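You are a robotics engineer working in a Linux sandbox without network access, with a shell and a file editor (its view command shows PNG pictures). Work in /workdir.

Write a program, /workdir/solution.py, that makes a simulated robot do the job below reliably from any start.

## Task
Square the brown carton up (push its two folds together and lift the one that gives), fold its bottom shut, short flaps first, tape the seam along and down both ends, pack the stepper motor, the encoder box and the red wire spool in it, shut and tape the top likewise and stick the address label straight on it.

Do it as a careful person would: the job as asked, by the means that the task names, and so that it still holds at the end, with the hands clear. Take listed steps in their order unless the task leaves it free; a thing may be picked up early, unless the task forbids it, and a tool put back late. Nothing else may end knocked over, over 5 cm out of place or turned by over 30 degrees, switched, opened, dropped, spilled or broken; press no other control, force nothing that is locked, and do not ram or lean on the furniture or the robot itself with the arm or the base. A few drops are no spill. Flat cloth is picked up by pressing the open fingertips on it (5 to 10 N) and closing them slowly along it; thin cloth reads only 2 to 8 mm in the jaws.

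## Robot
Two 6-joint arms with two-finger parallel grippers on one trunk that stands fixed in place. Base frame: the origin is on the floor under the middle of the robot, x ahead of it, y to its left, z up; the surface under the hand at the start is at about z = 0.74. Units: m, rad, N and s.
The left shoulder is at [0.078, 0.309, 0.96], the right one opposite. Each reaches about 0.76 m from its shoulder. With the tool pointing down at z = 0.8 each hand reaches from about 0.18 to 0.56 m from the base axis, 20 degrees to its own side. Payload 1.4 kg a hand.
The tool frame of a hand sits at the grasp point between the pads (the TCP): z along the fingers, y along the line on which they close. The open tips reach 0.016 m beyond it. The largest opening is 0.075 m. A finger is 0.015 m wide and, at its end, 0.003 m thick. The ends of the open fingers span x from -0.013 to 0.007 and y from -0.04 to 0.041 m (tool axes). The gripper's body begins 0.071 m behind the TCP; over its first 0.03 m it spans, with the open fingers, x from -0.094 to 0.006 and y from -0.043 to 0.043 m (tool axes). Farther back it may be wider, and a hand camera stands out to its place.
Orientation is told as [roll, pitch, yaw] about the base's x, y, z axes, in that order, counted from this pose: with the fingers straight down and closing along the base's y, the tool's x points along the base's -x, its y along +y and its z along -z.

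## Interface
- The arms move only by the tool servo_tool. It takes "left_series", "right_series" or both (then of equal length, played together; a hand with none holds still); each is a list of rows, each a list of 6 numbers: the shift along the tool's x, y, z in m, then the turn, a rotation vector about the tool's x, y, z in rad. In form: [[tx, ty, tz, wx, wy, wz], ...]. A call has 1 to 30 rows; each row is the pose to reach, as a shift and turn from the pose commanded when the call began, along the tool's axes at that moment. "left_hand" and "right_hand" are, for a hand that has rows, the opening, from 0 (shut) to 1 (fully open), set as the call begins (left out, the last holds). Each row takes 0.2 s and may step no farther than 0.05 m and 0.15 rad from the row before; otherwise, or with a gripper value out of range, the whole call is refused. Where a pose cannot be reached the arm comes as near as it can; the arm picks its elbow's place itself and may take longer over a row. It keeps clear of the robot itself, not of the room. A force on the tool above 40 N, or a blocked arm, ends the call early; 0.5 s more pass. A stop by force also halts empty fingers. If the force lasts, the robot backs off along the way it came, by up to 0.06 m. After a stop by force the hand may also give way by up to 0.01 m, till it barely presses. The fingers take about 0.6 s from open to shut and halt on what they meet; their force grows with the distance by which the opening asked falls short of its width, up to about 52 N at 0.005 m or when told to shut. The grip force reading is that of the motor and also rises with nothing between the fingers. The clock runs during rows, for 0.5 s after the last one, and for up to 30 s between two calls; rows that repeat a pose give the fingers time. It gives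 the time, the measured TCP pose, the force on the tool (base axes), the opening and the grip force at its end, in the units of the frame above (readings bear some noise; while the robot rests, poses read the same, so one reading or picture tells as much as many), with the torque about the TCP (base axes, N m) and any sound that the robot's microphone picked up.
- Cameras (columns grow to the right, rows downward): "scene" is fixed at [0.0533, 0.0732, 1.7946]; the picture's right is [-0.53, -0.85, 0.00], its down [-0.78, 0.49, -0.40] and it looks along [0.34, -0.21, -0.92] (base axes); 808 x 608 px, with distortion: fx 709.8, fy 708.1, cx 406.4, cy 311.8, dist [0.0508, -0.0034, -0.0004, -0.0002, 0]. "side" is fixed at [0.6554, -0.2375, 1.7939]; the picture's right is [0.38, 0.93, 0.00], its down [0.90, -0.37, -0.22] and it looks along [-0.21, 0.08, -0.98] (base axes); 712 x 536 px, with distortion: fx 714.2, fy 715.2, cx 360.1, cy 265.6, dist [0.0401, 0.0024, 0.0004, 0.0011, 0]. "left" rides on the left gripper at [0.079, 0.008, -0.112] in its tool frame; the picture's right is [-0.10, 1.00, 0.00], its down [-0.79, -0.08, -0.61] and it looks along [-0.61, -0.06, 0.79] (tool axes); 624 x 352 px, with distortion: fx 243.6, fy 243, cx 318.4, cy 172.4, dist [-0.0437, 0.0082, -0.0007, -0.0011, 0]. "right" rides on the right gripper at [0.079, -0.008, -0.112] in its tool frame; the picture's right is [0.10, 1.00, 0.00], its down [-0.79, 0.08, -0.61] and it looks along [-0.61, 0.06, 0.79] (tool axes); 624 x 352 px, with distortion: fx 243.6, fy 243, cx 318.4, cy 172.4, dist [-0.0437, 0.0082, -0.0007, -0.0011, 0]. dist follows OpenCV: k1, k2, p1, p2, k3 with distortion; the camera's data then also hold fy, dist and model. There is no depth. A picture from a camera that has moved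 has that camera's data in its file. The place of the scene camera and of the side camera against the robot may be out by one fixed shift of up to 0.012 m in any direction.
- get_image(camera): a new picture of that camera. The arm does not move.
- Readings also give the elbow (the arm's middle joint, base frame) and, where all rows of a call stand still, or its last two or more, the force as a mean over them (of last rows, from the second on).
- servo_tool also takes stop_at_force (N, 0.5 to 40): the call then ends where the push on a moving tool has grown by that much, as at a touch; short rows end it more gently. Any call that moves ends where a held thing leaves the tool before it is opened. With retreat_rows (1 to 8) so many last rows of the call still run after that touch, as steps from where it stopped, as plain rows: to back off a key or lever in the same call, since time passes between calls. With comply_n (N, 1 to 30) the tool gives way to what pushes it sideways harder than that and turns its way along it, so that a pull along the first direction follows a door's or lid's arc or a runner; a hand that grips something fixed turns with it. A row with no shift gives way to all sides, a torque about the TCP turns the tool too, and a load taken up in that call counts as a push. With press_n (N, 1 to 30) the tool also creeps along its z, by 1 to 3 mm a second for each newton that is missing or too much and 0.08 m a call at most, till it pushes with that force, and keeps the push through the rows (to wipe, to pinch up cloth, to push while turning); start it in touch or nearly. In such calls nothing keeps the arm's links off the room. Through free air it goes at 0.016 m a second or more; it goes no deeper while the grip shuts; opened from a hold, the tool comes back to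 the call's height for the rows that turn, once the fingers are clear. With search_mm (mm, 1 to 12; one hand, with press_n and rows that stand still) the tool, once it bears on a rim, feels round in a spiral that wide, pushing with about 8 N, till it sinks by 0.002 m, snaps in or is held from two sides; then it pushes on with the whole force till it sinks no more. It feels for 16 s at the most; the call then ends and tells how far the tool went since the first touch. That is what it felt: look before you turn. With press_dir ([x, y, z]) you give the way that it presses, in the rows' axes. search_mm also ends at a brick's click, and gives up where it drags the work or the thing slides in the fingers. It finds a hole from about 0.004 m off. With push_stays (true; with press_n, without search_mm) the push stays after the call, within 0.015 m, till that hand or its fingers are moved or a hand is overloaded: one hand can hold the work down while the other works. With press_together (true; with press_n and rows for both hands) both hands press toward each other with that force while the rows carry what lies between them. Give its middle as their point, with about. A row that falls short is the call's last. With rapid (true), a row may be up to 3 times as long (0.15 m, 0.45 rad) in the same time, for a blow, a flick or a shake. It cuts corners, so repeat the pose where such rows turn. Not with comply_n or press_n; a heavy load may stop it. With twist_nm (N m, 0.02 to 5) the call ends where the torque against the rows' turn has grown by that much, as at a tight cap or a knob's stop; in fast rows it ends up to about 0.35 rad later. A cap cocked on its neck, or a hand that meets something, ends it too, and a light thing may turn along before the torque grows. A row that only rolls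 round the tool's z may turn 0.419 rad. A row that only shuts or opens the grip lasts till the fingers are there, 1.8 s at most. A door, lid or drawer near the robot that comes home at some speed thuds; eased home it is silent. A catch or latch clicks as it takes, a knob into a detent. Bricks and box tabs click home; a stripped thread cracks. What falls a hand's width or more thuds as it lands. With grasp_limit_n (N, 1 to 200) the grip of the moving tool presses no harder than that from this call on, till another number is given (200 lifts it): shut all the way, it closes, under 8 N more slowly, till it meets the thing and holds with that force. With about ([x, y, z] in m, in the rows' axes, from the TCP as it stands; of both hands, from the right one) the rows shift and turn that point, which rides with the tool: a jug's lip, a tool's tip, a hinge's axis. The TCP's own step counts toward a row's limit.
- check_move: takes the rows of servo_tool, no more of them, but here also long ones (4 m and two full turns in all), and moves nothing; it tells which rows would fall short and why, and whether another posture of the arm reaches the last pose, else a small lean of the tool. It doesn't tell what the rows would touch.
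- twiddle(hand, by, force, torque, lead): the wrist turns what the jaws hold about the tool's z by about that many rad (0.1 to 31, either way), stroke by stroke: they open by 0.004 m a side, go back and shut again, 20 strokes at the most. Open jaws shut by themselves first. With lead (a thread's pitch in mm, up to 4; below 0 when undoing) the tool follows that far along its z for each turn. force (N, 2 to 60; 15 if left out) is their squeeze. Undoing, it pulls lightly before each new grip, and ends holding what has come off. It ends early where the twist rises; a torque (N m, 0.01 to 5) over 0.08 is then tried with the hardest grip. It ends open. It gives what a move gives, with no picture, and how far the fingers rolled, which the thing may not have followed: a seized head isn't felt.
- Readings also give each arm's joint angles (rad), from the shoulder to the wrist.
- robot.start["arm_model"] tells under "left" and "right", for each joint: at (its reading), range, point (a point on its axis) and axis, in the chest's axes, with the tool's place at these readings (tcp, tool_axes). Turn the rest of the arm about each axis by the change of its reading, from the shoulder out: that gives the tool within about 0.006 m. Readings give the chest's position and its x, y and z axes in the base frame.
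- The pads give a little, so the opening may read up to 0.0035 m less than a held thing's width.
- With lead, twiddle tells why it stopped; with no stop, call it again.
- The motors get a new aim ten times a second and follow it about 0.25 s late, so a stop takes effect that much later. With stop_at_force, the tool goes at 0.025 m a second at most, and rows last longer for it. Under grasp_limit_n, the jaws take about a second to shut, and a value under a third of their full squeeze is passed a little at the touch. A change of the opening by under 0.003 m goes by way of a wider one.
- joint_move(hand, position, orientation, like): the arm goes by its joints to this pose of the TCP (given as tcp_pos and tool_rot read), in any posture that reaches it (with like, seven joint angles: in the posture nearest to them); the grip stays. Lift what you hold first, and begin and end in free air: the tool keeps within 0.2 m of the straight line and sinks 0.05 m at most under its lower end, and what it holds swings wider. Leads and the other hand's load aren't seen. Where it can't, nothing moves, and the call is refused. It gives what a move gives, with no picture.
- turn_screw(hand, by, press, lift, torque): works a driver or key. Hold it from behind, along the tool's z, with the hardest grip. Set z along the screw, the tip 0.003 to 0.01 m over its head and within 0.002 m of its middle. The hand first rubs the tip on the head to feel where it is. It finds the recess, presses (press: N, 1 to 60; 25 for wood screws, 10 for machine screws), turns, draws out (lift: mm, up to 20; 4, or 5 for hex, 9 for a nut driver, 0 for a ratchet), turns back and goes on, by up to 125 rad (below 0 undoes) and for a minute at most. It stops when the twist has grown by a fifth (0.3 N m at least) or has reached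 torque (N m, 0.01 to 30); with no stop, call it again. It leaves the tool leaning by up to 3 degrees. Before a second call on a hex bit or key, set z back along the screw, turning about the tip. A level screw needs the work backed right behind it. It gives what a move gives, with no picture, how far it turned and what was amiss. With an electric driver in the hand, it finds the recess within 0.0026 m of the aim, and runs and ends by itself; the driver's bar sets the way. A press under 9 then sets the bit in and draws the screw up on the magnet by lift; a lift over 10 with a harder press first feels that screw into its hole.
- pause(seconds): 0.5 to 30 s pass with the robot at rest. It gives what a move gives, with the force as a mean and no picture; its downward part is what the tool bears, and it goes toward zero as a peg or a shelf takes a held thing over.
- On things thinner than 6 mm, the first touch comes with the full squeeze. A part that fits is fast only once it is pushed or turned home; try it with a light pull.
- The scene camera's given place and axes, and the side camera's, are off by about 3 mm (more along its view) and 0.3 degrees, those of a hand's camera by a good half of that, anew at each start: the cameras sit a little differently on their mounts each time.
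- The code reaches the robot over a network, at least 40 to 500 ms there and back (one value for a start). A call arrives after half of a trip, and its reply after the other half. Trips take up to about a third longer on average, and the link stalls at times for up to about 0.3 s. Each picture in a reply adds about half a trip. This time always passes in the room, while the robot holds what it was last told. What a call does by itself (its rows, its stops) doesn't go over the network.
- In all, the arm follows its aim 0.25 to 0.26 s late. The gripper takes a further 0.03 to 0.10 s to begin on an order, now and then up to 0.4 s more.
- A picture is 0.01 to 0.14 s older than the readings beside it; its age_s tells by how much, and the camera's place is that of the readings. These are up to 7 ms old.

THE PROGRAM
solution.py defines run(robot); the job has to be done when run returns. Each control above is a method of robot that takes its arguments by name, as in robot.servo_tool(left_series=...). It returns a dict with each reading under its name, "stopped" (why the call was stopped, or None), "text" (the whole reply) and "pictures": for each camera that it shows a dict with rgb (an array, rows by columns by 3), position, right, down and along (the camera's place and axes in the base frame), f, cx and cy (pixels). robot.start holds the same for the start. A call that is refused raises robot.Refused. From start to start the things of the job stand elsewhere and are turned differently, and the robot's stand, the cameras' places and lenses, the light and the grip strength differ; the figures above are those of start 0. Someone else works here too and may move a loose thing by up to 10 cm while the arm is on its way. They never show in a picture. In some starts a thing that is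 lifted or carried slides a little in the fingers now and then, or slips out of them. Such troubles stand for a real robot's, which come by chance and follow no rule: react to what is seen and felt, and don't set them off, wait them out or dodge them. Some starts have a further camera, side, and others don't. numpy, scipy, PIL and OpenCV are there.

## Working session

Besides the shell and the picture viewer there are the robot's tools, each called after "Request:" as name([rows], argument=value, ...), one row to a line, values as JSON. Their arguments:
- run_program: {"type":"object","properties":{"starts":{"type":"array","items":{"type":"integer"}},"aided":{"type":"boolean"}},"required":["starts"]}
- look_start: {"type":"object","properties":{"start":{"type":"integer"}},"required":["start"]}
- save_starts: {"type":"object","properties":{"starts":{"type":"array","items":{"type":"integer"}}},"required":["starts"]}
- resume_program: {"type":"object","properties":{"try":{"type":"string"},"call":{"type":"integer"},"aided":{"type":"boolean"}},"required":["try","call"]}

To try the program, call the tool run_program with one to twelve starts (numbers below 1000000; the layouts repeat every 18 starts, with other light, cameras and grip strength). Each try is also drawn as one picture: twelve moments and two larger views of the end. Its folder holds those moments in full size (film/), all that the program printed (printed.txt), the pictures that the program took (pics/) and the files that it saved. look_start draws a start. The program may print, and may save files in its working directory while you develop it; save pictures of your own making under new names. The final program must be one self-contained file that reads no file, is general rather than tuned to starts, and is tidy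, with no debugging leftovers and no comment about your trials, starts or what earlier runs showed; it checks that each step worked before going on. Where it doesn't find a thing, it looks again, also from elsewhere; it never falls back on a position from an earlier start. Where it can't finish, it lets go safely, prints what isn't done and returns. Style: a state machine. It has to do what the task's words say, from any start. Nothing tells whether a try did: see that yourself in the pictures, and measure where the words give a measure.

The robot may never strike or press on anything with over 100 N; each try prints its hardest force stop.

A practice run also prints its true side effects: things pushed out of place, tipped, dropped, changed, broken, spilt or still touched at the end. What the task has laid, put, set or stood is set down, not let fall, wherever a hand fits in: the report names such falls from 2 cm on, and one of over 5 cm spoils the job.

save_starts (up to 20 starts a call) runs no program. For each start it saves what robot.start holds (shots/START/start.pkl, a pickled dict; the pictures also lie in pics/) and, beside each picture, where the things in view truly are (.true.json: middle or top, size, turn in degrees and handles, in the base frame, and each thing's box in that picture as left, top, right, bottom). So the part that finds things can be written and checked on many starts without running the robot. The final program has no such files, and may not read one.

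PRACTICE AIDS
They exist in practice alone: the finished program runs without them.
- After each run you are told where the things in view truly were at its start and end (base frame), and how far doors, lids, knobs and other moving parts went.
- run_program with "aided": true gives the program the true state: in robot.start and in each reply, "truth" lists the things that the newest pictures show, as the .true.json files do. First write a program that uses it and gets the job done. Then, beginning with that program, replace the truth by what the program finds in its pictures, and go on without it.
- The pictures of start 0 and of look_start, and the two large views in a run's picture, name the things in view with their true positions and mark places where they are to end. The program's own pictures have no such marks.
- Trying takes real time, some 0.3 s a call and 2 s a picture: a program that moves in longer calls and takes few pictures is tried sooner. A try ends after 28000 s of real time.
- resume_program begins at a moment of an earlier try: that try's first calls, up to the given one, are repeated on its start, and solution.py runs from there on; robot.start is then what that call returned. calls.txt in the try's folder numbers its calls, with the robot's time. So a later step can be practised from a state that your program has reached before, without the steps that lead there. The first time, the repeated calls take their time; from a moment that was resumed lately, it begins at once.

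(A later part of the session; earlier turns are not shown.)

Request:
run_program(starts=[3,10,0], aided=true)

```text
start 3: the program ran to its end; ended at 702 s after 356 calls; force stops 0; side effects: none; picture: runs/043_start3/film.png
truly, at the start (base frame, m): brown carton middle [0.387, -0.095, 0.742], turned -64.0 degrees; stepper motor middle [0.44, 0.177, 0.77], turned -176.0 degrees; brown carton inside top [0.351, -0.113, 0.823], turned -64.0 degrees; encoder box middle [0.278, 0.196, 0.762], turned -15.0 degrees; red wire spool middle [0.344, 0.103, 0.759], turned -45.0 degrees; address label middle [0.588, 0.142, 0.815], turned -115.0 degrees; brown carton left bottom flap middle [0.299, -0.105, 0.748], turned to 0.0 degrees (shut 90.0, open 0.0); brown carton front bottom flap middle [0.309, -0.133, 0.742], turned to 0.0 degrees (shut 90.0, open 0.0); brown carton left wall middle [0.373, -0.068, 0.748], turned to 2.0 degrees (shut 90.0, open 0.0); brown carton left top flap middle [0.447, -0.032, 0.748], turned to 0.0 degrees (shut 90.0, open 0.0); brown carton back bottom flap middle [0.38, -0.277, 0.751], turned to 0.0 degrees (shut 90.0, open 0.0); brown carton front top flap middle [0.464, -0.057, 0.742], turned to 0.0 degrees (shut 90.0, open 0.0); brown carton back wall middle [0.458, -0.238, 0.751], turned to 178.0 degrees (shut 90.0, open 0.0); brown carton right bottom flap middle [0.397, -0.302, 0.745], turned to -0.0 degrees (shut 90.0, open 0.0); brown carton right wall middle [0.471, -0.266, 0.745], turned to 2.0 degrees (shut 90.0, open 0.0); brown carton back top flap middle [0.535, -0.2, 0.751], turned to 0.0 degrees (shut 90.0, open 0.0)
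truly, at the end (base frame, m): brown carton middle [0.511, -0.168, 0.787], turned -92.0 degrees; stepper motor middle [0.438, -0.11, 0.777], turned -104.0 degrees; brown carton inside top [0.43, -0.166, 0.748], turned -92.0 degrees; encoder box middle [0.43, -0.234, 0.77], turned -72.0 degrees; red wire spool middle [0.286, 0.059, 0.759], turned -36.0 degrees; address label middle [0.588, 0.142, 0.815], turned -115.0 degrees; brown carton right top flap middle [0.427, -0.305, 0.862], turned to -35.7 degrees (shut 90.0, open 0.0); red tape gun middle [0.463, -0.521, 0.769], turned 19.0 degrees; brown carton right wall middle [0.426, -0.281, 0.787], turned to 87.6 degrees (shut 90.0, open 0.0); brown carton back top flap middle [0.347, -0.17, 0.874], turned to -0.8 degrees (shut 90.0, open 0.0); brown carton right bottom flap middle [0.426, -0.24, 0.746], turned to 89.9 degrees (shut 90.0, open 0.0); brown carton back wall middle [0.348, -0.17, 0.787], turned to 92.4 degrees (shut 90.0, open 0.0); brown carton front top flap middle [0.511, -0.168, 0.874], turned to 0.3 degrees (shut 90.0, open 0.0); brown carton back bottom flap middle [0.388, -0.171, 0.742], turned to 90.1 degrees (shut 90.0, open 0.0)
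truly, parts that move: brown carton left bottom flap turns from 90 (shut) to 0 (open) degrees: 0 at the start, 0 to 123.6 on the way, 89.8 at the end; brown carton front bottom flap turns from 90 (shut) to 0 (open) degrees: 0 at the start, 0 to 90.3 on the way, 90.2 at the end; brown carton left wall turns from 90 (shut) to 0 (open) degrees: 2 at the start, 2 to 135 on the way, 87.6 at the end; brown carton left top flap turns from 90 (shut) to 0 (open) degrees: 0 at the start, 0 to 0 on the way, 0 at the end; brown carton back bottom flap turns from 90 (shut) to 0 (open) degrees: 0 at the start, 0 to 90.3 on the way, 90.1 at the end; brown carton front top flap turns from 90 (shut) to 0 (open) degrees: 0 at the start, -3.1 to 2 on the way, 0.3 at the end; brown carton back wall turns from 90 (shut) to 0 (open) degrees: 178 at the start, 45 to 178 on the way, 92.4 at the end; brown carton right bottom flap turns from 90 (shut) to 0 (open) degrees: -0 at the start, -0 to 140.2 on the way, 89.9 at the end

start 10: the program ran to its end; ended at 520 s after 246 calls; force stops 0; side effects: none; picture: runs/043_start10/film.png
truly, at the start (base frame, m): brown carton middle [0.45, -0.11, 0.742], turned -90.0 degrees; stepper motor middle [0.615, 0.005, 0.77], turned -65.0 degrees; brown carton inside top [0.41, -0.11, 0.823], turned -90.0 degrees; encoder box middle [0.308, 0.22, 0.762], turned 65.0 degrees; red wire spool middle [0.505, 0.165, 0.759], turned 92.0 degrees; address label middle [0.575, 0.145, 0.815], turned -90.0 degrees; brown carton left bottom flap middle [0.368, -0.08, 0.748], turned to 0.0 degrees (shut 90.0, open 0.0); brown carton front bottom flap middle [0.364, -0.11, 0.742], turned to 0.0 degrees (shut 90.0, open 0.0); brown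 carton left wall middle [0.45, -0.08, 0.748], turned to 2.0 degrees (shut 90.0, open 0.0); brown carton back bottom flap middle [0.364, -0.27, 0.751], turned to 0.0 degrees (shut 90.0, open 0.0); brown carton right bottom flap middle [0.368, -0.3, 0.745], turned to -0.0 degrees (shut 90.0, open 0.0); brown carton back wall middle [0.45, -0.27, 0.751], turned to 178.0 degrees (shut 90.0, open 0.0); brown carton left top flap middle [0.532, -0.08, 0.748], turned to 0.0 degrees (shut 90.0, open 0.0); brown carton front top flap middle [0.536, -0.11, 0.742], turned to 0.0 degrees (shut 90.0, open 0.0); brown carton right wall middle [0.45, -0.3, 0.745], turned to 2.0 degrees (shut 90.0, open 0.0); brown carton back top flap middle [0.536, -0.27, 0.751], turned to 0.0 degrees (shut 90.0, open 0.0)
truly, at the end (base frame, m): brown carton middle [0.368, -0.149, 0.742], turned -87.0 degrees; stepper motor middle [0.403, 0.212, 0.77], turned -15.0 degrees; brown carton inside top [0.329, -0.151, 0.823], turned -87.0 degrees; encoder box middle [0.308, 0.22, 0.762], turned 65.0 degrees; red wire spool middle [0.507, 0.174, 0.759], turned 90.0 degrees; address label middle [0.575, 0.145, 0.815], turned -90.0 degrees; brown carton right wall middle [0.373, -0.263, 0.824], turned to 88.3 degrees (shut 90.0, open 0.0); brown carton right bottom flap middle [0.33, -0.224, 0.825], turned to 89.8 degrees (shut 90.0, open 0.0); brown carton right top flap middle [0.456, -0.259, 0.823], turned to -0.0 degrees (shut 90.0, open 0.0); red tape gun middle [0.518, -0.512, 0.769], turned 26.0 degrees; brown carton back bottom flap middle [0.323, -0.155, 0.865], turned to 90.0 degrees (shut 90.0, open 0.0); brown carton back wall middle [0.369, -0.153, 0.905], turned to 91.7 degrees (shut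 90.0, open 0.0); brown carton back top flap middle [0.455, -0.15, 0.905], turned to 0.9 degrees (shut 90.0, open 0.0); brown carton front bottom flap middle [0.323, -0.151, 0.782], turned to 90.1 degrees (shut 90.0, open 0.0); brown carton left bottom flap middle [0.324, -0.082, 0.822], turned to 89.8 degrees (shut 90.0, open 0.0)
truly, parts that move: brown carton left bottom flap turns from 90 (shut) to 0 (open) degrees: 0 at the start, 0 to 132.3 on the way, 89.8 at the end; brown carton front bottom flap turns from 90 (shut) to 0 (open) degrees: 0 at the start, -1.5 to 90.3 on the way, 90.1 at the end; brown carton left wall turns from 90 (shut) to 0 (open) degrees: 2 at the start, 2 to 135 on the way, 88.3 at the end; brown carton back bottom flap turns from 90 (shut) to 0 (open) degrees: 0 at the start, -1.5 to 90.3 on the way, 90 at the end; brown carton right bottom flap turns from 90 (shut) to 0 (open) degrees: -0 at the start, -0 to 135.2 on the way, 89.8 at the end; brown carton back wall turns from 90 (shut) to 0 (open) degrees: 178 at the start, 45 to 178 on the way, 91.7 at the end; brown carton left top flap turns from 90 (shut) to 0 (open) degrees: 0 at the start, 0 to 3.9 on the way, 1.4 at the end; brown carton front top flap turns from 90 (shut) to 0 (open) degrees: 0 at the start, -4.1 to 1.3 on the way, 1.3 at the end

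start 0: the program ran to its end; ended at 841 s after 400 calls; force stops 1, the hardest at 40 N; side effects: none; picture: runs/043_start0/film.png
truly, at the start (base frame, m): brown carton middle [0.403, -0.182, 0.742], turned -102.0 degrees; stepper motor middle [0.262, 0.188, 0.77], turned -16.0 degrees; brown carton inside top [0.364, -0.174, 0.823], turned -102.0 degrees; encoder box middle [0.319, 0.038, 0.762], turned -28.0 degrees; red wire spool middle [0.429, 0.018, 0.759], turned 152.0 degrees; address label middle [0.541, 0.103, 0.815], turned -97.0 degrees; brown carton left bottom flap middle [0.328, -0.135, 0.748], turned to 0.0 degrees (shut 90.0, open 0.0); brown carton front bottom flap middle [0.318, -0.164, 0.742], turned to 0.0 degrees (shut 90.0, open 0.0); brown carton left wall middle [0.409, -0.152, 0.748], turned to 2.0 degrees (shut 90.0, open 0.0); brown carton back bottom flap middle [0.286, -0.321, 0.751], turned to 0.0 degrees (shut 90.0, open 0.0); brown carton back wall middle [0.371, -0.338, 0.751], turned to 178.0 degrees (shut 90.0, open 0.0); brown carton left top flap middle [0.49, -0.169, 0.748], turned to 0.0 degrees (shut 90.0, open 0.0); brown carton front top flap middle [0.488, -0.199, 0.742], turned to 0.0 degrees (shut 90.0, open 0.0); brown carton back top flap middle [0.455, -0.356, 0.751], turned to 0.0 degrees (shut 90.0, open 0.0); label feeder middle [0.576, 0.099, 0.777], turned -97.0 degrees; carton leaflet middle [0.723, -0.229, 0.873], turned -79.0 degrees
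truly, at the end (base frame, m): brown carton middle [0.508, -0.171, 0.787], turned -100.0 degrees; stepper motor middle [0.434, -0.096, 0.777], turned -34.0 degrees; brown carton inside top [0.427, -0.158, 0.748], turned -100.0 degrees; encoder box middle [0.416, -0.219, 0.77], turned -82.0 degrees; red wire spool middle [0.348, 0.155, 0.759], turned 153.0 degrees; address label middle [0.541, 0.103, 0.815], turned -97.0 degrees; brown carton right top flap middle [0.406, -0.289, 0.865], turned to -26.9 degrees (shut 90.0, open 0.0); red tape gun middle [0.461, -0.564, 0.769], turned 15.0 degrees; brown carton right wall middle [0.408, -0.271, 0.787], turned to 87.6 degrees (shut 90.0, open 0.0); brown carton back top flap middle [0.381, -0.156, 0.851], turned to 63.8 degrees (shut 90.0, open 0.0); brown carton right bottom flap middle [0.413, -0.231, 0.745], turned to 89.7 degrees (shut 90.0, open 0.0); brown carton back wall middle [0.345, -0.15, 0.787], turned to 92.4 degrees (shut 90.0, open 0.0); brown carton front top flap middle [0.508, -0.171, 0.874], turned to -0.4 degrees (shut 90.0, open 0.0); brown carton back bottom flap middle [0.385, -0.157, 0.742], turned to 90.0 degrees (shut 90.0, open 0.0)
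truly, parts that move: brown carton left bottom flap turns from 90 (shut) to 0 (open) degrees: 0 at the start, 0 to 125.6 on the way, 89.7 at the end; brown carton front bottom flap turns from 90 (shut) to 0 (open) degrees: 0 at the start, 0 to 90.3 on the way, 90 at the end; brown carton left wall turns from 90 (shut) to 0 (open) degrees: 2 at the start, 2 to 135 on the way, 87.6 at the end; brown carton back bottom flap turns from 90 (shut) to 0 (open) degrees: 0 at the start, -0.1 to 90.3 on the way, 90 at the end; brown carton back wall turns from 90 (shut) to 0 (open) degrees: 178 at the start, 45 to 178 on the way, 92.4 at the end; brown carton left top flap turns from 90 (shut) to 0 (open) degrees: 0 at the start, 0 to 0 on the way, -0 at the end; brown carton front top flap turns from 90 (shut) to 0 (open) degrees: 0 at the start, -10.8 to 1.1 on the way, -0.4 at the end; brown carton back top flap turns from 90 (shut) to 0 (open) degrees: 0 at the start, -1.2 to 119.2 on the way, 63.8 at the end
```

```bash
cd /workdir && for s in 3 10 0; do echo "--- $s"; grep "^==\|^[a-z_]*: \|STOPPED\|taped" runs/043_start$s/log.txt | sed 's/== #\([0-9]*\) t=[0-9]* /\1:/; s/|.*//' | cut -c1-90 | tr '\n' ' '; echo; done
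```

```text
--- 3
0:survey 20:make_room 35:make_room 35:align 47:align 51:raise_fold 66:square_up 82:square_up 86:stand_up 92:stand_up 96:fold_short 105:fold_long 117:fold_far 123:turn 133:turn 137:take_gun 146:tape #183 taped 13 0 0  185:return_gun 192:check_seam 196:stand_up 202:stand_up 212:stand_up 216:pack pack: the stepper motor is no longer where the hand can take it 223:pack 243:pack 259:pack 275:pack #287 STOPPED in row 4 (left hand): the arm was blocked; the command pack: a move ended early: stopped in row 4 (left hand): the arm was blocked; the commanded 296:pack #310 STOPPED in row 5 (right hand): the held thing left the tool; t pack: a move ended early: stopped in row 5 (right hand): the held thing left the tool; the #311 STOPPED in row 1 (right hand): the held thing left the tool; t 314:pack 334:pack pack: the red wire spool could not be set down 356:end 
--- 10
0:survey 20:make_room 37:make_room 37:align 48:align 52:raise_fold 67:square_up 83:square_up 87:stand_up 93:stand_up 97:fold_short 106:fold_long 118:fold_far 124:turn 134:turn 138:take_gun 147:tape #184 taped 13 0 0  186:return_gun 193:check_seam 197:stand_up 203:stand_up 213:stand_up 223:stand_up 233:stand_up 243:stand_up 246:None 246:end 
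--- 0
0:survey 20:make_room 35:make_room 50:make_room 50:align 62:align 66:raise_fold 81:square_up 97:square_up 101:stand_up 107:stand_up 111:fold_short 117:fold_short 130:fold_long 142:fold_far 148:turn 159:turn 163:take_gun 172:tape #209 taped 13 0 0  211:return_gun 218:check_seam 222:stand_up 228:stand_up 238:stand_up 242:pack 248:pack 268:pack pack: the encoder box could not be set down 291:pack 311:pack pack: the red wire spool could not be set down 333:pack #352 STOPPED in row 4 (right hand): the force on the tool passed it pack: the red wire spool could not be set down 363:pack 373:pack pack: the red wire spool could not be set down 400:end 
```

View /workdir/runs/043_start0/film.png

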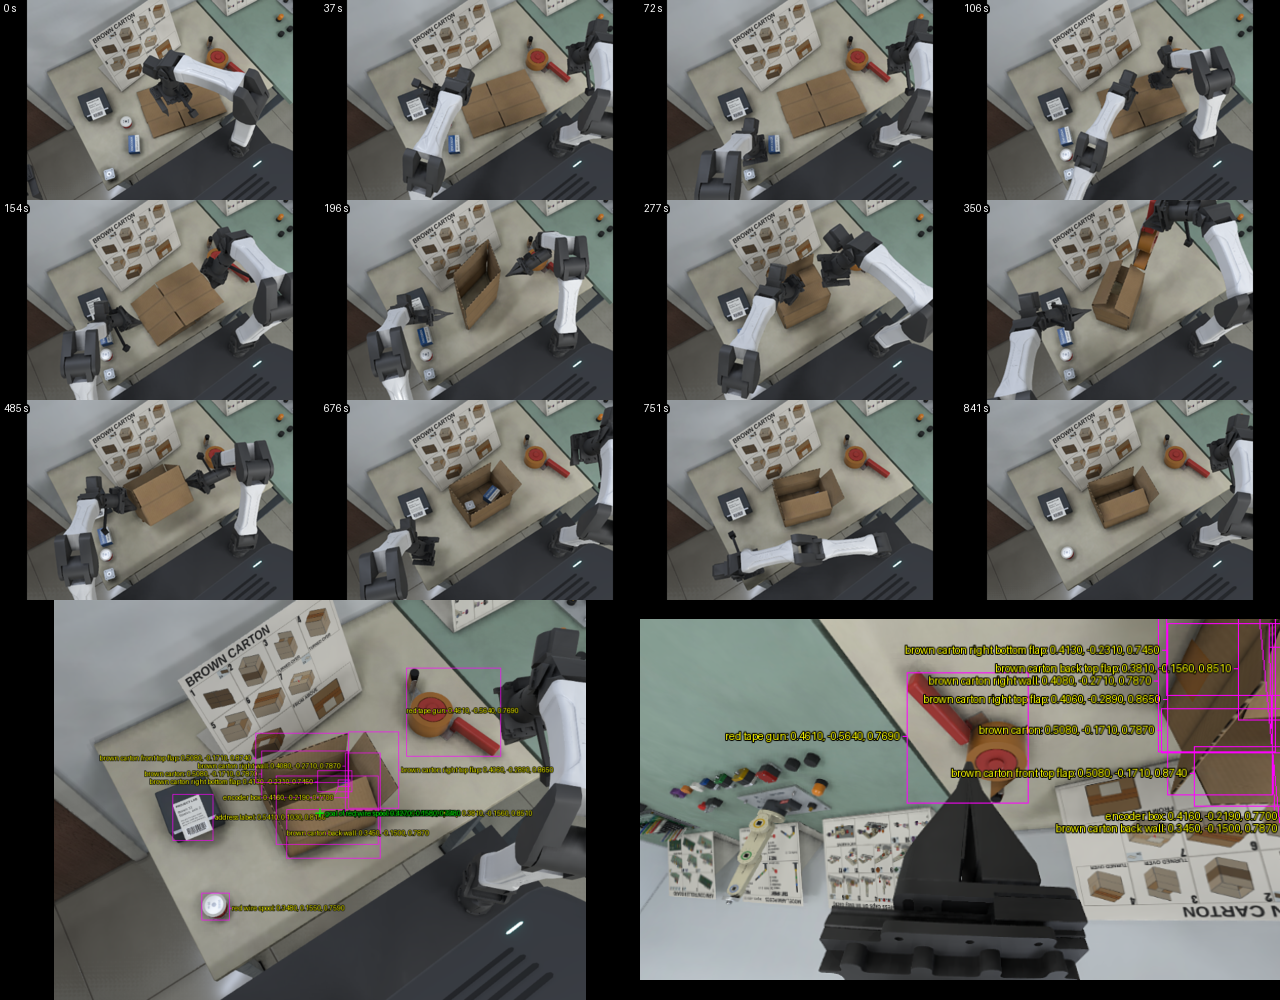

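```bash
cd /workdir && sed -n 1,480p src/job.py
```

```text
UNKNOWN = [box(frame([.65, -.2, .7]), .5, 1, .125), box(frame([.85, -.25, .9]), .3, .35, .11)]
# Postures (degrees) from which the hands' cameras cover the table.
SURVEY = {'right': [(29, 1, 91, 75, 34, -105), (6, 25, 100, 41, 54, -96), (-1, -18, 114, 74, 5, -25), (-51, 7, 125, 40, -63, 93)],
          'left': [(4, 13, 115, 47, 54, -97), (-21, 5, 86, 79, 11, 10), (-53, -3, 100, 62, -24, 95), (-48, 38, 60, 75, -44, 78)]}


class Bench:
    """What is known of the table, and the ways of moving over it and looking at it."""

    def __init__(self, robot):
        self.bot = Bot(robot)
        self.eyes = Eyes(self.bot)
        self.places, self.carton, self.examined = {}, None, None
        self.front = self.left = None

    def limb(self, side, opening=None):
        held = self.bot.holding.get(side)
        return Limb(self.bot.arm[side], self.bot.opening(side) if opening is None else opening, load_of(*held) if held else NO_LOAD)

    def boxes(self, but=()):
        but = [*but, *(held.name for held in self.bot.holding.values())]
        boxes = [b for name, place in self.places.items() if name not in but for b in boxes_of(name, place)]
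        return boxes + (self.carton.boxes() if self.carton and CARTON not in but else [])

    def obstacles(self, side=None, but=()):
        """All that is in the way of one arm, or of both."""
        boxes = TRUNK + [TABLE_TOP] + (self.boxes(but) if self.places else UNKNOWN)
        return boxes + ([self.limb(OTHER[side]).body(self.bot.angles(OTHER[side]))] if side else [])

    def travel(self, side, goal, opening=None, but=(), speed=0.22):
        """Through free air to a pose."""
        bot = self.bot
        q, room = bot.arm[side].solve(goal)
        if room < -0.1:
            raise Trouble('a pose is out of reach')
        limb = self.limb(side, max(bot.opening(side), opening or 0))
        way = limb.route(bot.angles(side), bot.arm[side].within(q), self.obstacles(side, but))
        bot.swing({side: way}, speed, grips=None if opening is None else {side: opening})

    def park(self, *sides):
        for side in sides:
            spot = tip_at(V(.27, .5 * OUT[side], .98), tilted(rad(25) * OUT[side], rad(25)))
            if gap(self.bot.pose(side), spot)[0] > 0.04:
                self.travel(side, spot)

    def look(self, side, target, distances, slope=30, bearing=None):
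        """A picture of the target by this hand's camera, at about that slope to the vertical and towards that bearing."""
        bot = self.bot
        poses = np.concatenate([self.eyes.vantage(side, target, ANY_WAY, d) for d in distances])
        ray = target - (poses @ self.eyes.mount[side])[:, :3, 3]
        amiss = (np.arccos(-ray[:, 2] / np.linalg.norm(ray, axis=1)) - rad(slope)) ** 2
        if bearing is not None:
            amiss += 0.25 * wrap(np.arctan2(ray[:, 1], ray[:, 0]) - bearing) ** 2
        keep = np.argsort(amiss)[:len(amiss) // 3]
        q, mark = self.limb(side).rate(poses[keep], self.obstacles(side), False)
        far = 0.1 * ((q - bot.angles(side)) ** 2).sum(1)
        self.travel(side, poses[keep[np.argmin(6 * (1 - mark) ** 2 + 4 * amiss[keep] + far)]])
        return self.shoot(side)

    def shoot(self, camera):
        return self.eyes.shoot(camera)

    def overview(self):
        """Pictures of the whole table."""
        self.park('left')
        views = []
        for side in ('right', 'left'):
            for posture in SURVEY[side]:
                self.travel(side, self.bot.arm[side].pose(np.radians(posture)), 0.0)
                views.append(self.shoot(side))
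            if side == 'right':
                self.park(side)
                views += [self.shoot(camera) for camera in self.eyes.fixed]
        return views

    def free_cells(self, margin, but=()):
        """The cells of the map that lie on the table and this far from all things."""
        points = np.dstack([MAP, np.full(MAP.shape[:2], TABLE + 0.02)])
        inside = (MAP[..., 0] > self.front + margin) & (MAP[..., 1] < self.left - margin) & (MAP[..., 1] > self.places[GUN][1] - 0.12)
        inside &= (MAP - self.places[LEAFLET][:2]) @ level(self.places[LEAFLET][2])[:2] < 0.1
        return inside & (distances(points, [(T, half + 0.03 * EZ) for T, half in self.boxes(but)]) > margin)

    def locate(self, name, views):
        """Finds a thing in these views, at its place or near it; tells how far it was from there."""
        known = self.places[name]
        for view in views:
            view.hide(solids(self.carton.boxes()) if self.carton else [], 1)
        fit = self.eyes.fit(views, [model_of(name, known)], (20, 14, 10, 6, 4, 3))
        if fit.share < SURE:
            near = self.free_cells(0.0, [name]) & (np.linalg.norm(MAP - known[:2], axis=-1) < 0.15)
            yaws = [y for y in KINDS[name].yaws if name in ITEMS or abs(wrap(rad(y) - known[2], math.pi if name == FLAT else 2 * math.pi)) < 0.7]
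            place = search(views, KINDS[name].patches, yaws, near)[0]
            if name == FLAT:
                place[2] = known[2] + wrap(place[2] - known[2], math.pi)
            fit = max(fit, refine(self.eyes, name, views, place, (20, 14, 10, 6, 4, 3)), key=lambda f: f.share)
        self.trace(name, fit)
        if fit.share < LIKELY:
            return None
        self.eyes.learn(fit)
        self.places[name] = fit.numbers
        return norm(fit.numbers[:2] - known[:2])

    def sight(self, name, sides, distances):
        """Looks at a thing from near by; where it isn't found, from farther off and from elsewhere."""
        for slope, more in ((30, 0), (15, .1), (45, .06)):
            target = on_table(*self.places[name], .02)[:3, 3]
            moved = self.locate(name, [self.look(side, target, np.add(distances, more), slope) for side in sides])
            if moved is not None:
                return moved
        raise Trouble('the %s is not to be seen' % name)

    def examine(self, guesses=None, sides=SIDES, shear=0.04, folds=0.1):
        """Looks at the carton and keeps the one of these guesses that fits best, put right."""
        if not guesses and self.carton is self.examined:
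            return
        guesses = guesses or [self.carton]
        spread = [.02, .02, .12, shear] + [folds] * 4
        for slope, bearing, more, enough in ((45, 60, 0, 0.7), (30, 90, .04, 0.66), (55, 30, .04, 0.58)):
            target = self.carton.pose()[:3, 3]
            views = [self.look(side, target, (.36 + more, .4 + more), slope, -OUT[side] * rad(bearing)) for side in sides]
            for shifts in ([(0, 0)], [(x, y) for x in (-.06, 0, .06) for y in (-.06, 0, .06)]):
                tried = [guess.changed(place=guess.numbers[:3] + [x, y, 0]) for guess in guesses for x, y in shifts]
                fit, guess = max(((self.eyes.fit(views, [g.model(spread)], (30, 20, 14, 10, 6, 4)), g) for g in tried), key=lambda pair: pair[0].share)
                if fit.share < enough:
                    fit = self.eyes.fit(views, [guess._replace(numbers=fit.numbers).model(spread)], (30, 20, 14, 10, 6, 4))
                self.trace(CARTON, fit)
                if fit.share >= enough:
                    self.eyes.learn(fit)
                    self.carton = self.examined = guess._replace(numbers=fit.numbers)
                    return
        raise Trouble('the carton is not to be made out')

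    def trace(self, name, fit):
        pass


SURE, LIKELY = 0.6, 0.4
Held = namedtuple('Held', 'name grasp')
Goals = namedtuple('Goals', 'poses marks boxes height')
Grasp = namedtuple('Grasp', 'pose grasp goal mark')
WIDTH = {MOTOR: 0.042, ENCODER: 0.048, SPOOL: 0.05, GUN: 0.022}
# In the tape gun's frame: its roller, its centre of gravity, and the pose of the hand that works it.
ROLLER, GUN_CENTRE, GUN_WEIGHT = V(.141, -.0495, .029), V(.01, 0, .029), 4.2
GUN_GRASP = frame([-.06, -.017, .023], axes_zy(Ry(rad(-20)) @ -EZ, -EY))
# How far the roller's axis is from the inner face of the board that it rolls on.
RIDE = 0.012 + BOARD


@lru_cache(None)
def grasps(name):
    """Poses of the hand on a thing, in the thing's frame; for each the ways to come at it, somewhat askew; and their costs."""
    yaws = {ENCODER: (0, 180), MOTOR: range(0, 360, 90), SPOOL: range(0, 360, 10), GUN: (0,)}[name]
    askew = [(0, 0)] if name in (SPOOL, GUN) else [(twist, lean) for twist in (0, -10, 10, -20, 20) for lean in (0, -12, 12)]
    p = GUN_GRASP[:3, 3] if name == GUN else V(0, 0, 2 * KINDS[name].parts[0][1][2] - 0.01)
    found = [(frame(p, tilted(rad(yaw), rad(tilt))), [frame(p, Rz(rad(yaw + twist)) @ Rx(rad(lean)) @ tilted(0, rad(tilt))) for twist, lean in askew],
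              [0.005 * abs(twist) + 0.012 * abs(lean) + 0.004 * max(tilt - 32, 0) + 0.001 * max(-tilt, 0) for twist, lean in askew])
             for yaw in yaws for tilt in (-36, -32, -28, -24, -16, -8, -4, 0, 4, 8, 16, 24, 32, 40, 48, 52)]
    return [np.array(column) for column in zip(*found)]


def load_of(name, grasp):
    """A thing in the hand, as balls."""
    parts = KINDS[name].parts[name == LABEL:]
    return np.array([(*apply(inv(grasp) @ T, [x, 0, 0]), max(half[1:]) + 0.004) for T, half in parts for x in {half[1] - half[0], half[0] - half[1]}])


def gun_at(S, roller, lean):
    """The gun's pose with its roller at this point of the frame S, and its handle leaning so many degrees over the x axis."""
    R = Ry(rad(180 - lean)) @ Rx(-math.pi / 2)
    return S @ frame(roller - R @ ROLLER, R)


MOST_VISITS = {'make_room': 10, 'align': 12, 'raise_fold': 6, 'square_up': 8, 'stand_up': 7, 'fold_short': 8, 'fold_long': 8, 'pack': 18,
               'turn': 7, 'take_gun': 6}
AGAIN_FROM = {'raise_fold': 'align', 'fold_far': 'fold_long', 'tape': 'turn', 'return_gun': 'check_seam'}


class Job(Bench):
    """The state machine: each state is a method that does one step, checks it and names the next state."""

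    def __init__(self, robot):
        super().__init__(robot)
        self.visits = Counter()
        self.gun_home, self.packed, self.doubts = None, {}, []

    def work(self, state='survey'):
        while state:
            state = self.step(state)

    def step(self, state):
        """Runs one state and names the next; after trouble, that is the state from which to try again."""
        self.visits[state] += 1
        if self.visits[state] > MOST_VISITS.get(state, 4):
            self.give_up(state)
            return None
        try:
            return getattr(self, state)()
        except Trouble as why:
            print('%s: %s' % (state, why))
            self.recover()
            return AGAIN_FROM.get(state, state)

    def recover(self):
        """Draws the hands back, sets down what they still hold, and notes where a lost thing must have fallen."""
        bot, self.examined = self.bot, None
        for _ in range(3):
            try:
                lost = {side: held for side, held in bot.holding.items() if held.name in WIDTH and bot.opening(side) < WIDTH[held.name] - 0.012}
                for side, (name, grasp) in lost.items():
                    T = bot.pose(side) @ inv(grasp)
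                    self.places[name] = V(*T[:2, 3], heading(T[:3, 0]))
                    del bot.holding[side]
                bot.move({s: [T, self.raised(s, shifted(T, -0.02 * T[:3, 2]), 0.05)] for s in SIDES for T in [bot.pose(s)]}, 0.12)
                bot.retune()
                for side, (name, _) in list(bot.holding.items()):
                    if name == GUN:
                        self.lay_gun()
                    elif name in ITEMS:
                        self.put(side, on_table(*self.places[name]))
                self.park(*SIDES)
                return
            except Trouble as why:
                print('drawing back: %s' % why)

    def give_up(self, state):
        self.recover()
        print('Not done: the job is left off at the step "%s".' % state.replace('_', ' '))

    def survey(self):
        self.places, self.front, self.left = take_stock(self.eyes, self.overview())
        self.gun_home = self.places[GUN]
        return 'make_room'

    def flat_spot(self):
        """Where the flat carton is opened: across the robot, next to the tape gun, and short of the feeder and the leaflet."""
        y = self.places[GUN][1] + 0.32
        beside = 1.4 * max(self.places[LABEL][1] - y - 0.32, 0)
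        farthest = min(0.42, 0.66 + 0.85 * y, self.places[LEAFLET][0] - 0.17, self.places[LABEL][0] - 0.19 + beside)
        return V(max(self.front + 0.125, farthest), y, math.pi / 2)

    def work_spot(self, yaw=90):
        return V(np.clip(0.43, self.front + 0.11, self.front + 0.21), -0.155, rad(yaw))

    def wanted_room(self):
        """How far each cell of the map lies outside the room that the work on the carton takes."""
        spot = self.work_spot()
        boxes = [box(on_table(*spot), 0.14, 0.13, 1)]
        if FLAT in self.places:
            start, goal = self.places[FLAT], self.flat_spot()
            goal[2] = start[2] + wrap(goal[2] - start[2])
            boxes += [box(on_table(*place), 0.195, TUBE + 0.005, 1) for place in np.linspace(start, goal, 7)]
            boxes.append(box(on_table(*goal) @ frame([0.25, 0, 0]), 0.06, 0.08, 1))
        return distances(np.dstack([MAP, np.full(MAP.shape[:2], TABLE)]), boxes)

    def make_room(self):
        room = self.wanted_room()
        spare = {name: room.flat[np.linalg.norm(MAP - self.places[name][:2], axis=-1).argmin()] for name in ITEMS}
        name = min(spare, key=spare.get)
        if spare[name] > 0.04:
            return 'align'
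        self.set_aside(name)
        return 'make_room'

    def set_aside(self, name):
        """Puts an item on a free spot out of the carton's way, where the right hand can take it."""
        reach = {side: np.linalg.norm(MAP - self.bot.arm[side].base[:2], axis=-1) for side in SIDES}
        room = self.wanted_room()
        cost = reach['right'] + 6 * np.maximum(0.06 - room, 0) + 3 * (room < 0.046) + 5 * (reach['left'] > 0.57) + 5 * (MAP[..., 0] < 0.23)
        cost += sum(weight * ~self.free_cells(margin, [name]) for margin, weight in ((0.03, 5), (0.042, 0.2), (0.055, 0.06), (0.07, 0.03)))
        places = []
        for _ in range(4):
            spot = MAP.reshape(-1, 2)[cost.argmin()]
            if not places or cost.min() < 3:
                places += [V(*spot, rad(yaw)) for yaw in range(0, {MOTOR: 90, ENCODER: 180, SPOOL: 1}[name], 15)]
            cost += np.linalg.norm(MAP - spot, axis=-1) < 0.035
        slots = self.slots(name)
        endings = self.endings('right', name, slots)
        marks = V(*[self.choose_grasp('right', name, place, endings, 1).mark for place in places])
        self.note('stage ()', marks.max(), endings[1].max())
        goals = np.array([on_table(*place) for place in places])
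        self.shift(name, Goals(goals, np.minimum(marks + 0.7 - marks.max(), 0.7) * 2 - 0.7, self.obstacles(None, [name]), 0.06))

    def slots(self, name):
        """Where in the carton an item may go: the first two at the ends, the last between them."""
        upright = self.carton if self.carton and self.carton.sealed else Carton(STANDING, True, np.r_[self.work_spot(), np.zeros(5)])
        floor, half = upright.floor(), KINDS[name].parts[0][1]
        inside = upright.boxes() + [box(floor @ P @ T, *size) for item, P in self.packed.items() for T, size in KINDS[item].parts]
        xs = {MOTOR: (0.07,), ENCODER: (-0.058,), SPOOL: (0, 0.01, 0.02, -0.01)}[name]
        yaws = (0,) if name == SPOOL else range(-40, 41, 10)
        goals = np.array([floor @ frame([x, y, 0], Rz(rad(yaw))) for x in xs for y in (0, -0.012, 0.012, -0.024, 0.024) for yaw in yaws])
        girth = drum(frame([0, 0, 0.025]), half[0], 0) if name == SPOOL else solid(frame([0, 0, 0.025]), *half[:2], 0)
        marks = V(*[distances(apply(goal, girth), inside).min() / 0.012 for goal in goals])
        return Goals(goals, marks, self.obstacles(None, [name, CARTON, FLAT]) + inside, WALL + FLAP + 0.025)

    def endings(self, side, name, goals):
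        """For each grasp of the thing, the best of the goals and its mark."""
        limb, poses = self.limb(side, WIDTH[name] + 0.014), goals.poses[:, None] @ grasps(name)[0]
        marks = np.minimum(limb.rate(poses, goals.boxes, False)[1], limb.rate(self.raised(side, poses, goals.height), [])[1])
        marks = np.minimum(marks.reshape(len(poses), -1), np.minimum(goals.marks, 0.7)[:, None]) + 0.01 * goals.marks[:, None]
        return goals.poses[marks.argmax(0)], marks.max(0)

    def choose_grasp(self, side, name, place, endings, ways=None):
        """The grasp with which the hand has most room, both in taking the thing from this place and in putting it down."""
        held, approach, cost = grasps(name)
        poses, cost = on_table(*place) @ approach[:, :ways], cost[:, :ways]
        q, first = self.limb(side, OPEN).rate(poses, self.obstacles(None, [name, FLAT][:1 + bool(ways)]), False)
        first = np.minimum(first, self.limb(side).rate(self.raised(side, poses, 0.07), [])[1])
        mark = np.minimum(first.reshape(cost.shape), endings[1][:, None]) - cost + 0.05 * np.minimum(first, 0.7).reshape(cost.shape)
        far = ((q - self.bot.angles(side)) ** 2).sum(1).reshape(cost.shape)
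        best = np.unravel_index((mark - 0.008 * far).argmax(), mark.shape)
        return Grasp(poses[best], held[best[0]], endings[0][best[0]], mark[best])

    def shift(self, name, goals, least=-1.0):
        """Brings a thing to one of the goals with the hand that is better placed for that; tells if one had room enough."""
        endings = {side: self.endings(side, name, goals) for side in SIDES}
        plans = {side: self.choose_grasp(side, name, self.places[name], endings[side]) for side in SIDES}
        side = max(SIDES, key=lambda s: plans[s].mark + 0.02 * OUT[s])
        if plans[side].mark < least * endings['right'][1].max() - 0.06:
            return False
        self.park(OTHER[side])
        self.find_from_above(side, name, plans[side].pose)
        plan = self.choose_grasp(side, name, self.places[name], endings[side])
        self.note('take', side, name, describe(plan.pose), describe(plan.goal @ plan.grasp), plan.mark)
        if plan.mark < min(plans[side].mark, 0.2) - 0.1:
            raise Trouble('the %s is no longer where the hand can take it' % name)
        self.take(side, name, plan.pose, plan.grasp)
        self.put(side, plan.goal, goals.height)
        if OUT[side] * self.bot.pose(side)[1, 3] < -0.03 and goals.height < WALL:
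            self.park(side)
        return True

    def raised(self, side, T, height):
        """The pose this much higher; high up the wrist can only hold the hand leaning away from the shoulder."""
        out = T[..., :2, 3] - self.bot.arm[side].base[:2]
        Z = Rz(np.arctan2(out[..., 1], out[..., 0]))
        return frame(T[..., :3, 3] + height * EZ, Z @ Ry(-2.6 * max(height - 0.025, 0)) @ Z.swapaxes(-1, -2) @ T[..., :3, :3])

    def find_from_above(self, side, name, T):
        """Looks at a thing with the hand turned as for the grasp T, so that the arm's flaws are alike in both."""
        distance = 0.27 if name == GUN else 0.19
        for _ in range(4):
            above = shifted(self.eyes.vantage(side, V(*self.places[name][:2], T[2, 3]), T[:3, :3], distance), 0, 0, 0.01)
            if self.limb(side, OPEN).rate(above, self.obstacles(side), False)[1][0] > 0.4:
                self.travel(side, above, OPEN)
                moved = self.locate(name, [self.shoot(side)])
                if moved is not None and moved < 0.025:
                    return
            if self.sight(name, [side], (distance + 0.01, distance + 0.05)) < 0.025:
                return

    def take(self, side, name, T, grasp):
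        """Comes down on a thing to the pose T, grips it and lifts it; the grasp is the hand's pose in the thing's frame."""
        bot = self.bot
        way = [self.raised(side, T, z) for z in (0.06, 0.025, 0)]
        self.travel(side, way[0], OPEN)
        lack = (way[0] - bot.pose(side))[:3, 3]
        bot.move({side: [shifted(pose, lack) for pose in way[:2]]}, 0.1)
        bot.settle({side: way[1]})
        bot.move({side: shifted(bot.aim(side), 0, 0, -0.025)}, 0.08)
        bot.grip({side: WIDTH[name] + 0.016}, 2)
        bot.grip({side: 0}, 6, grasp_limit_n=200 if name == GUN else 35)
        self.note('gripped', bot.opening(side), (bot.pose(side) - T)[:3, 3])
        if abs(bot.opening(side) - WIDTH[name]) > 0.009 or gap(bot.pose(side), T)[0] > 0.016:
            self.let_go(side, OPEN)
            raise Trouble('the %s was not gripped' % name)
        bot.holding[side] = Held(name, shifted(grasp, 0, 0, bot.pose(side)[2, 3] - T[2, 3]))
        bot.move({side: [self.raised(side, bot.aim(side), z) for z in (0.025, 0.07)]}, 0.08)

    def put(self, side, goal, height=0.06):
        """Sets what the hand holds down at this pose."""
        bot, (name, grasp) = self.bot, self.bot.holding[side]
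        T = goal @ grasp
        way = [self.raised(side, T, z) for z in np.linspace(height, 0.025, 5)]
        self.travel(side, way[0], speed=0.16)
        lack = (way[0] - bot.pose(side))[:3, 3]
        bot.move({side: [shifted(pose, lack) for pose in way]}, 0.12)
        bot.settle({side: way[-1]})
        bot.move({side: shifted(bot.aim(side), 0, 0, -0.03 - 0.008 * (name == GUN))}, 0.06, rest=1)
        self.note('put', bot.opening(side), (bot.pose(side) - T)[:3, 3])
        if bot.opening(side) < WIDTH[name] - 0.012 or bot.pose(side)[2, 3] > T[2, 3] + 0.016:
            raise Trouble('the %s could not be set down' % name)
        self.places[name] = V(*goal[:2, 3], heading(goal[:3, 0]))
        self.let_go(side, bot.opening(side) + (0.04 if name == GUN else 0.014), height)

    def let_go(self, side, opening, height=0.06):
        self.bot.holding.pop(side, None)
        self.bot.grip({side: opening}, 3, grasp_limit_n=200)
        self.bot.move({side: [self.raised(side, self.bot.pose(side), z) for z in np.linspace(0, height, 4)[1:]]}, 0.15)

    def align(self):
        """Slides the flat carton to its spot under two fingertips."""
        bot = self.bot
        self.sight(FLAT, SIDES, (0.3, 0.33))
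        start = self.places[FLAT]
        step = self.flat_spot() - start
        step[2] = wrap(step[2])
        if (abs(step) < [0.03, 0.018, rad(6)]).all():
            return 'raise_fold'
        if min(self.wanted_room().flat[np.linalg.norm(MAP - self.places[name][:2], axis=-1).argmin()] for name in ITEMS) < 0.025:
            return 'make_room'
        step /= max(1, abs(step[2]) / rad(50))
        ways = {}
        for side in SIDES:
            spots = [V(*(start + t * step)[:2], TABLE + 0.009) + OUT[side] * 0.1 * level(math.pi / 2 + (t - 0.5) * step[2]) for t in np.linspace(0, 1, 5)]
            Rs = orientations(range(-120, 121, 15), (20, 30, 40, 50), (0,))
            Rs = Rs[Rs[:, 1, 2] * OUT[side] < -0.1]
            marks = np.min([self.limb(side, 0).rate(tip_at(p, Rs), self.obstacles(None, [FLAT]))[1] for p in spots], 0)
            ways[side] = [tip_at(p, Rs[np.argmax(marks - 0.1 * Rs[:, 1, 2] * OUT[side] - 0.3 * Rs[:, 2, 2])]) for p in spots]
            self.note(side, describe(ways[side][0]), marks.max())
        self.both_to({s: shifted(ways[s][0], 0, 0, 0.03) for s in SIDES}, dict.fromkeys(SIDES, 0.0))
        bot.move({s: bot.arm[s].loaded(ways[s][0], -6 * EZ) for s in SIDES}, 0.08)
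        ends = {s: (bot.pose(s) + ways[s][-1] - ways[s][0])[:3, 3] for s in SIDES}
        self.note('pressed')
        bot.move({s: [bot.arm[s].loaded(T, -6 * EZ) for T in ways[s][1:]] for s in SIDES}, 0.07)
        for _ in range(3):
            lack = {s: (ends[s] - bot.pose(s)[:3, 3]) * [1, 1, 0] for s in SIDES}
            self.note('dragged', *lack.values())
            if max(map(norm, lack.values())) > 0.006:
                bot.move({s: shifted(bot.aim(s), lack[s].clip(-0.02, 0.02)) for s in SIDES}, 0.07)
        bot.move({s: [bot.pose(s), shifted(bot.pose(s), 0, 0, 0.05)] for s in SIDES}, 0.12)
        self.places[FLAT] = start + step
        return 'align'

    def both_to(self, goals, openings):
        """Both hands to their poses, first the one whose goal is freer of the other arm."""
        def room(side):
            q = self.bot.arm[side].solve(goals[side])[0]
            return self.limb(side).clearance(q[None], self.obstacles(side)[-1:]).min()
        order = sorted(SIDES, key=room, reverse=True)
        if room(order[0]) < 0.02:
            self.park(order[1])
        for side in order:
            self.travel(side, goals[side], openings[side])

    def backstop(self, F, reach, tilt):
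        """The left fingertips, lying this far to the left of F and pointing at it."""
        tip = apply(F, [reach + .003 * math.cos(tilt), 0, .003 * math.sin(tilt)])
        return self.best('left', tip, [tilted(heading(-F[:3, 0]) + rad(turn), tilt, rad(roll)) for turn in (0, 12, 24, 36) for roll in (-90, 90)])

    def touch_table(self, poses):
        """Lowers the hands until their tips rest on the table; gives the poses at the heights felt."""
        bot = self.bot
        bot.settle({s: shifted(T, 0, 0, 0.025) for s, T in poses.items()})
        bot.move({s: shifted(bot.aim(s), 0, 0, -0.036) for s in poses}, 0.03, rest=1)
        rise = {s: tip_of(bot.pose(s))[2] - tip_of(T)[2] for s, T in poses.items()}
        if max(rise.values()) > 0.011:
            raise Trouble('a hand has come down on something')
        return {s: shifted(T, 0, 0, rise[s]) for s, T in poses.items()}

    def raise_fold(self):
        """Pushes the two folds together and lifts the right one, till the carton stands open."""
        bot, F = self.bot, on_table(*self.places[FLAT])
        along, half, attempt = F[:3, 0], LONG + SHORT, self.visits['raise_fold'] - 1
        # The carton gives most easily when the left fingertip's edge meets the crease itself.
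        tilts = ((35, 0), (28, -4), (42, 3))[attempt % 3]
        poses = {'left': self.backstop(F, half + 0.014, rad(tilts[0])),
                 'right': self.best('right', apply(F, [-half - 0.017, 0, 0]), [tilted(heading(along), rad(tilts[1]), rad(r)) for r in (90, -90)])}
        self.both_to({s: shifted(poses[s], 0, 0, 0.025) for s in SIDES}, dict.fromkeys(SIDES, 0.0))
        poses = self.touch_table(poses)
        self.note('down')
        poses['right'] = shifted(poses['right'], 0, 0, 0.002)
        bot.move({'right': poses['right']}, 0.06)
        bot.settle({'right': poses['right']})
        bot.move({'right': shifted(bot.aim('right'), 0.052 * along)}, 0.05, rest=1)
        self.note('touch', *[tip_of(bot.pose(s)) - tip_of(poses[s]) for s in SIDES])
        poses = {s: shifted(T, along * ((tip_of(bot.pose(s)) - tip_of(T)) @ along)) for s, T in poses.items()}

        def push(angle, force, lift=1.0):
            a, sink = rad(angle), np.interp(angle, (20, 90), (0, 0.025))
            fold = shifted(poses['right'], 2 * SHORT * (1 - math.cos(a)) * along + (2 * SHORT - sink) * math.sin(a) * EZ)
            return {'left': bot.arm['left'].loaded(poses['left'], -force * along - 5 * EZ), 'right': bot.arm['right'].loaded(fold, force * along + lift * EZ)}

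        def span():
            return norm(tip_of(bot.pose('left')) - tip_of(bot.pose('right')))
        self.both([push(0, 4, 0), push(0, 10, 0)], 0.05)
        flat = span()
        self.note('push', flat)
        if abs(flat - 2 * half) > 0.02:
```

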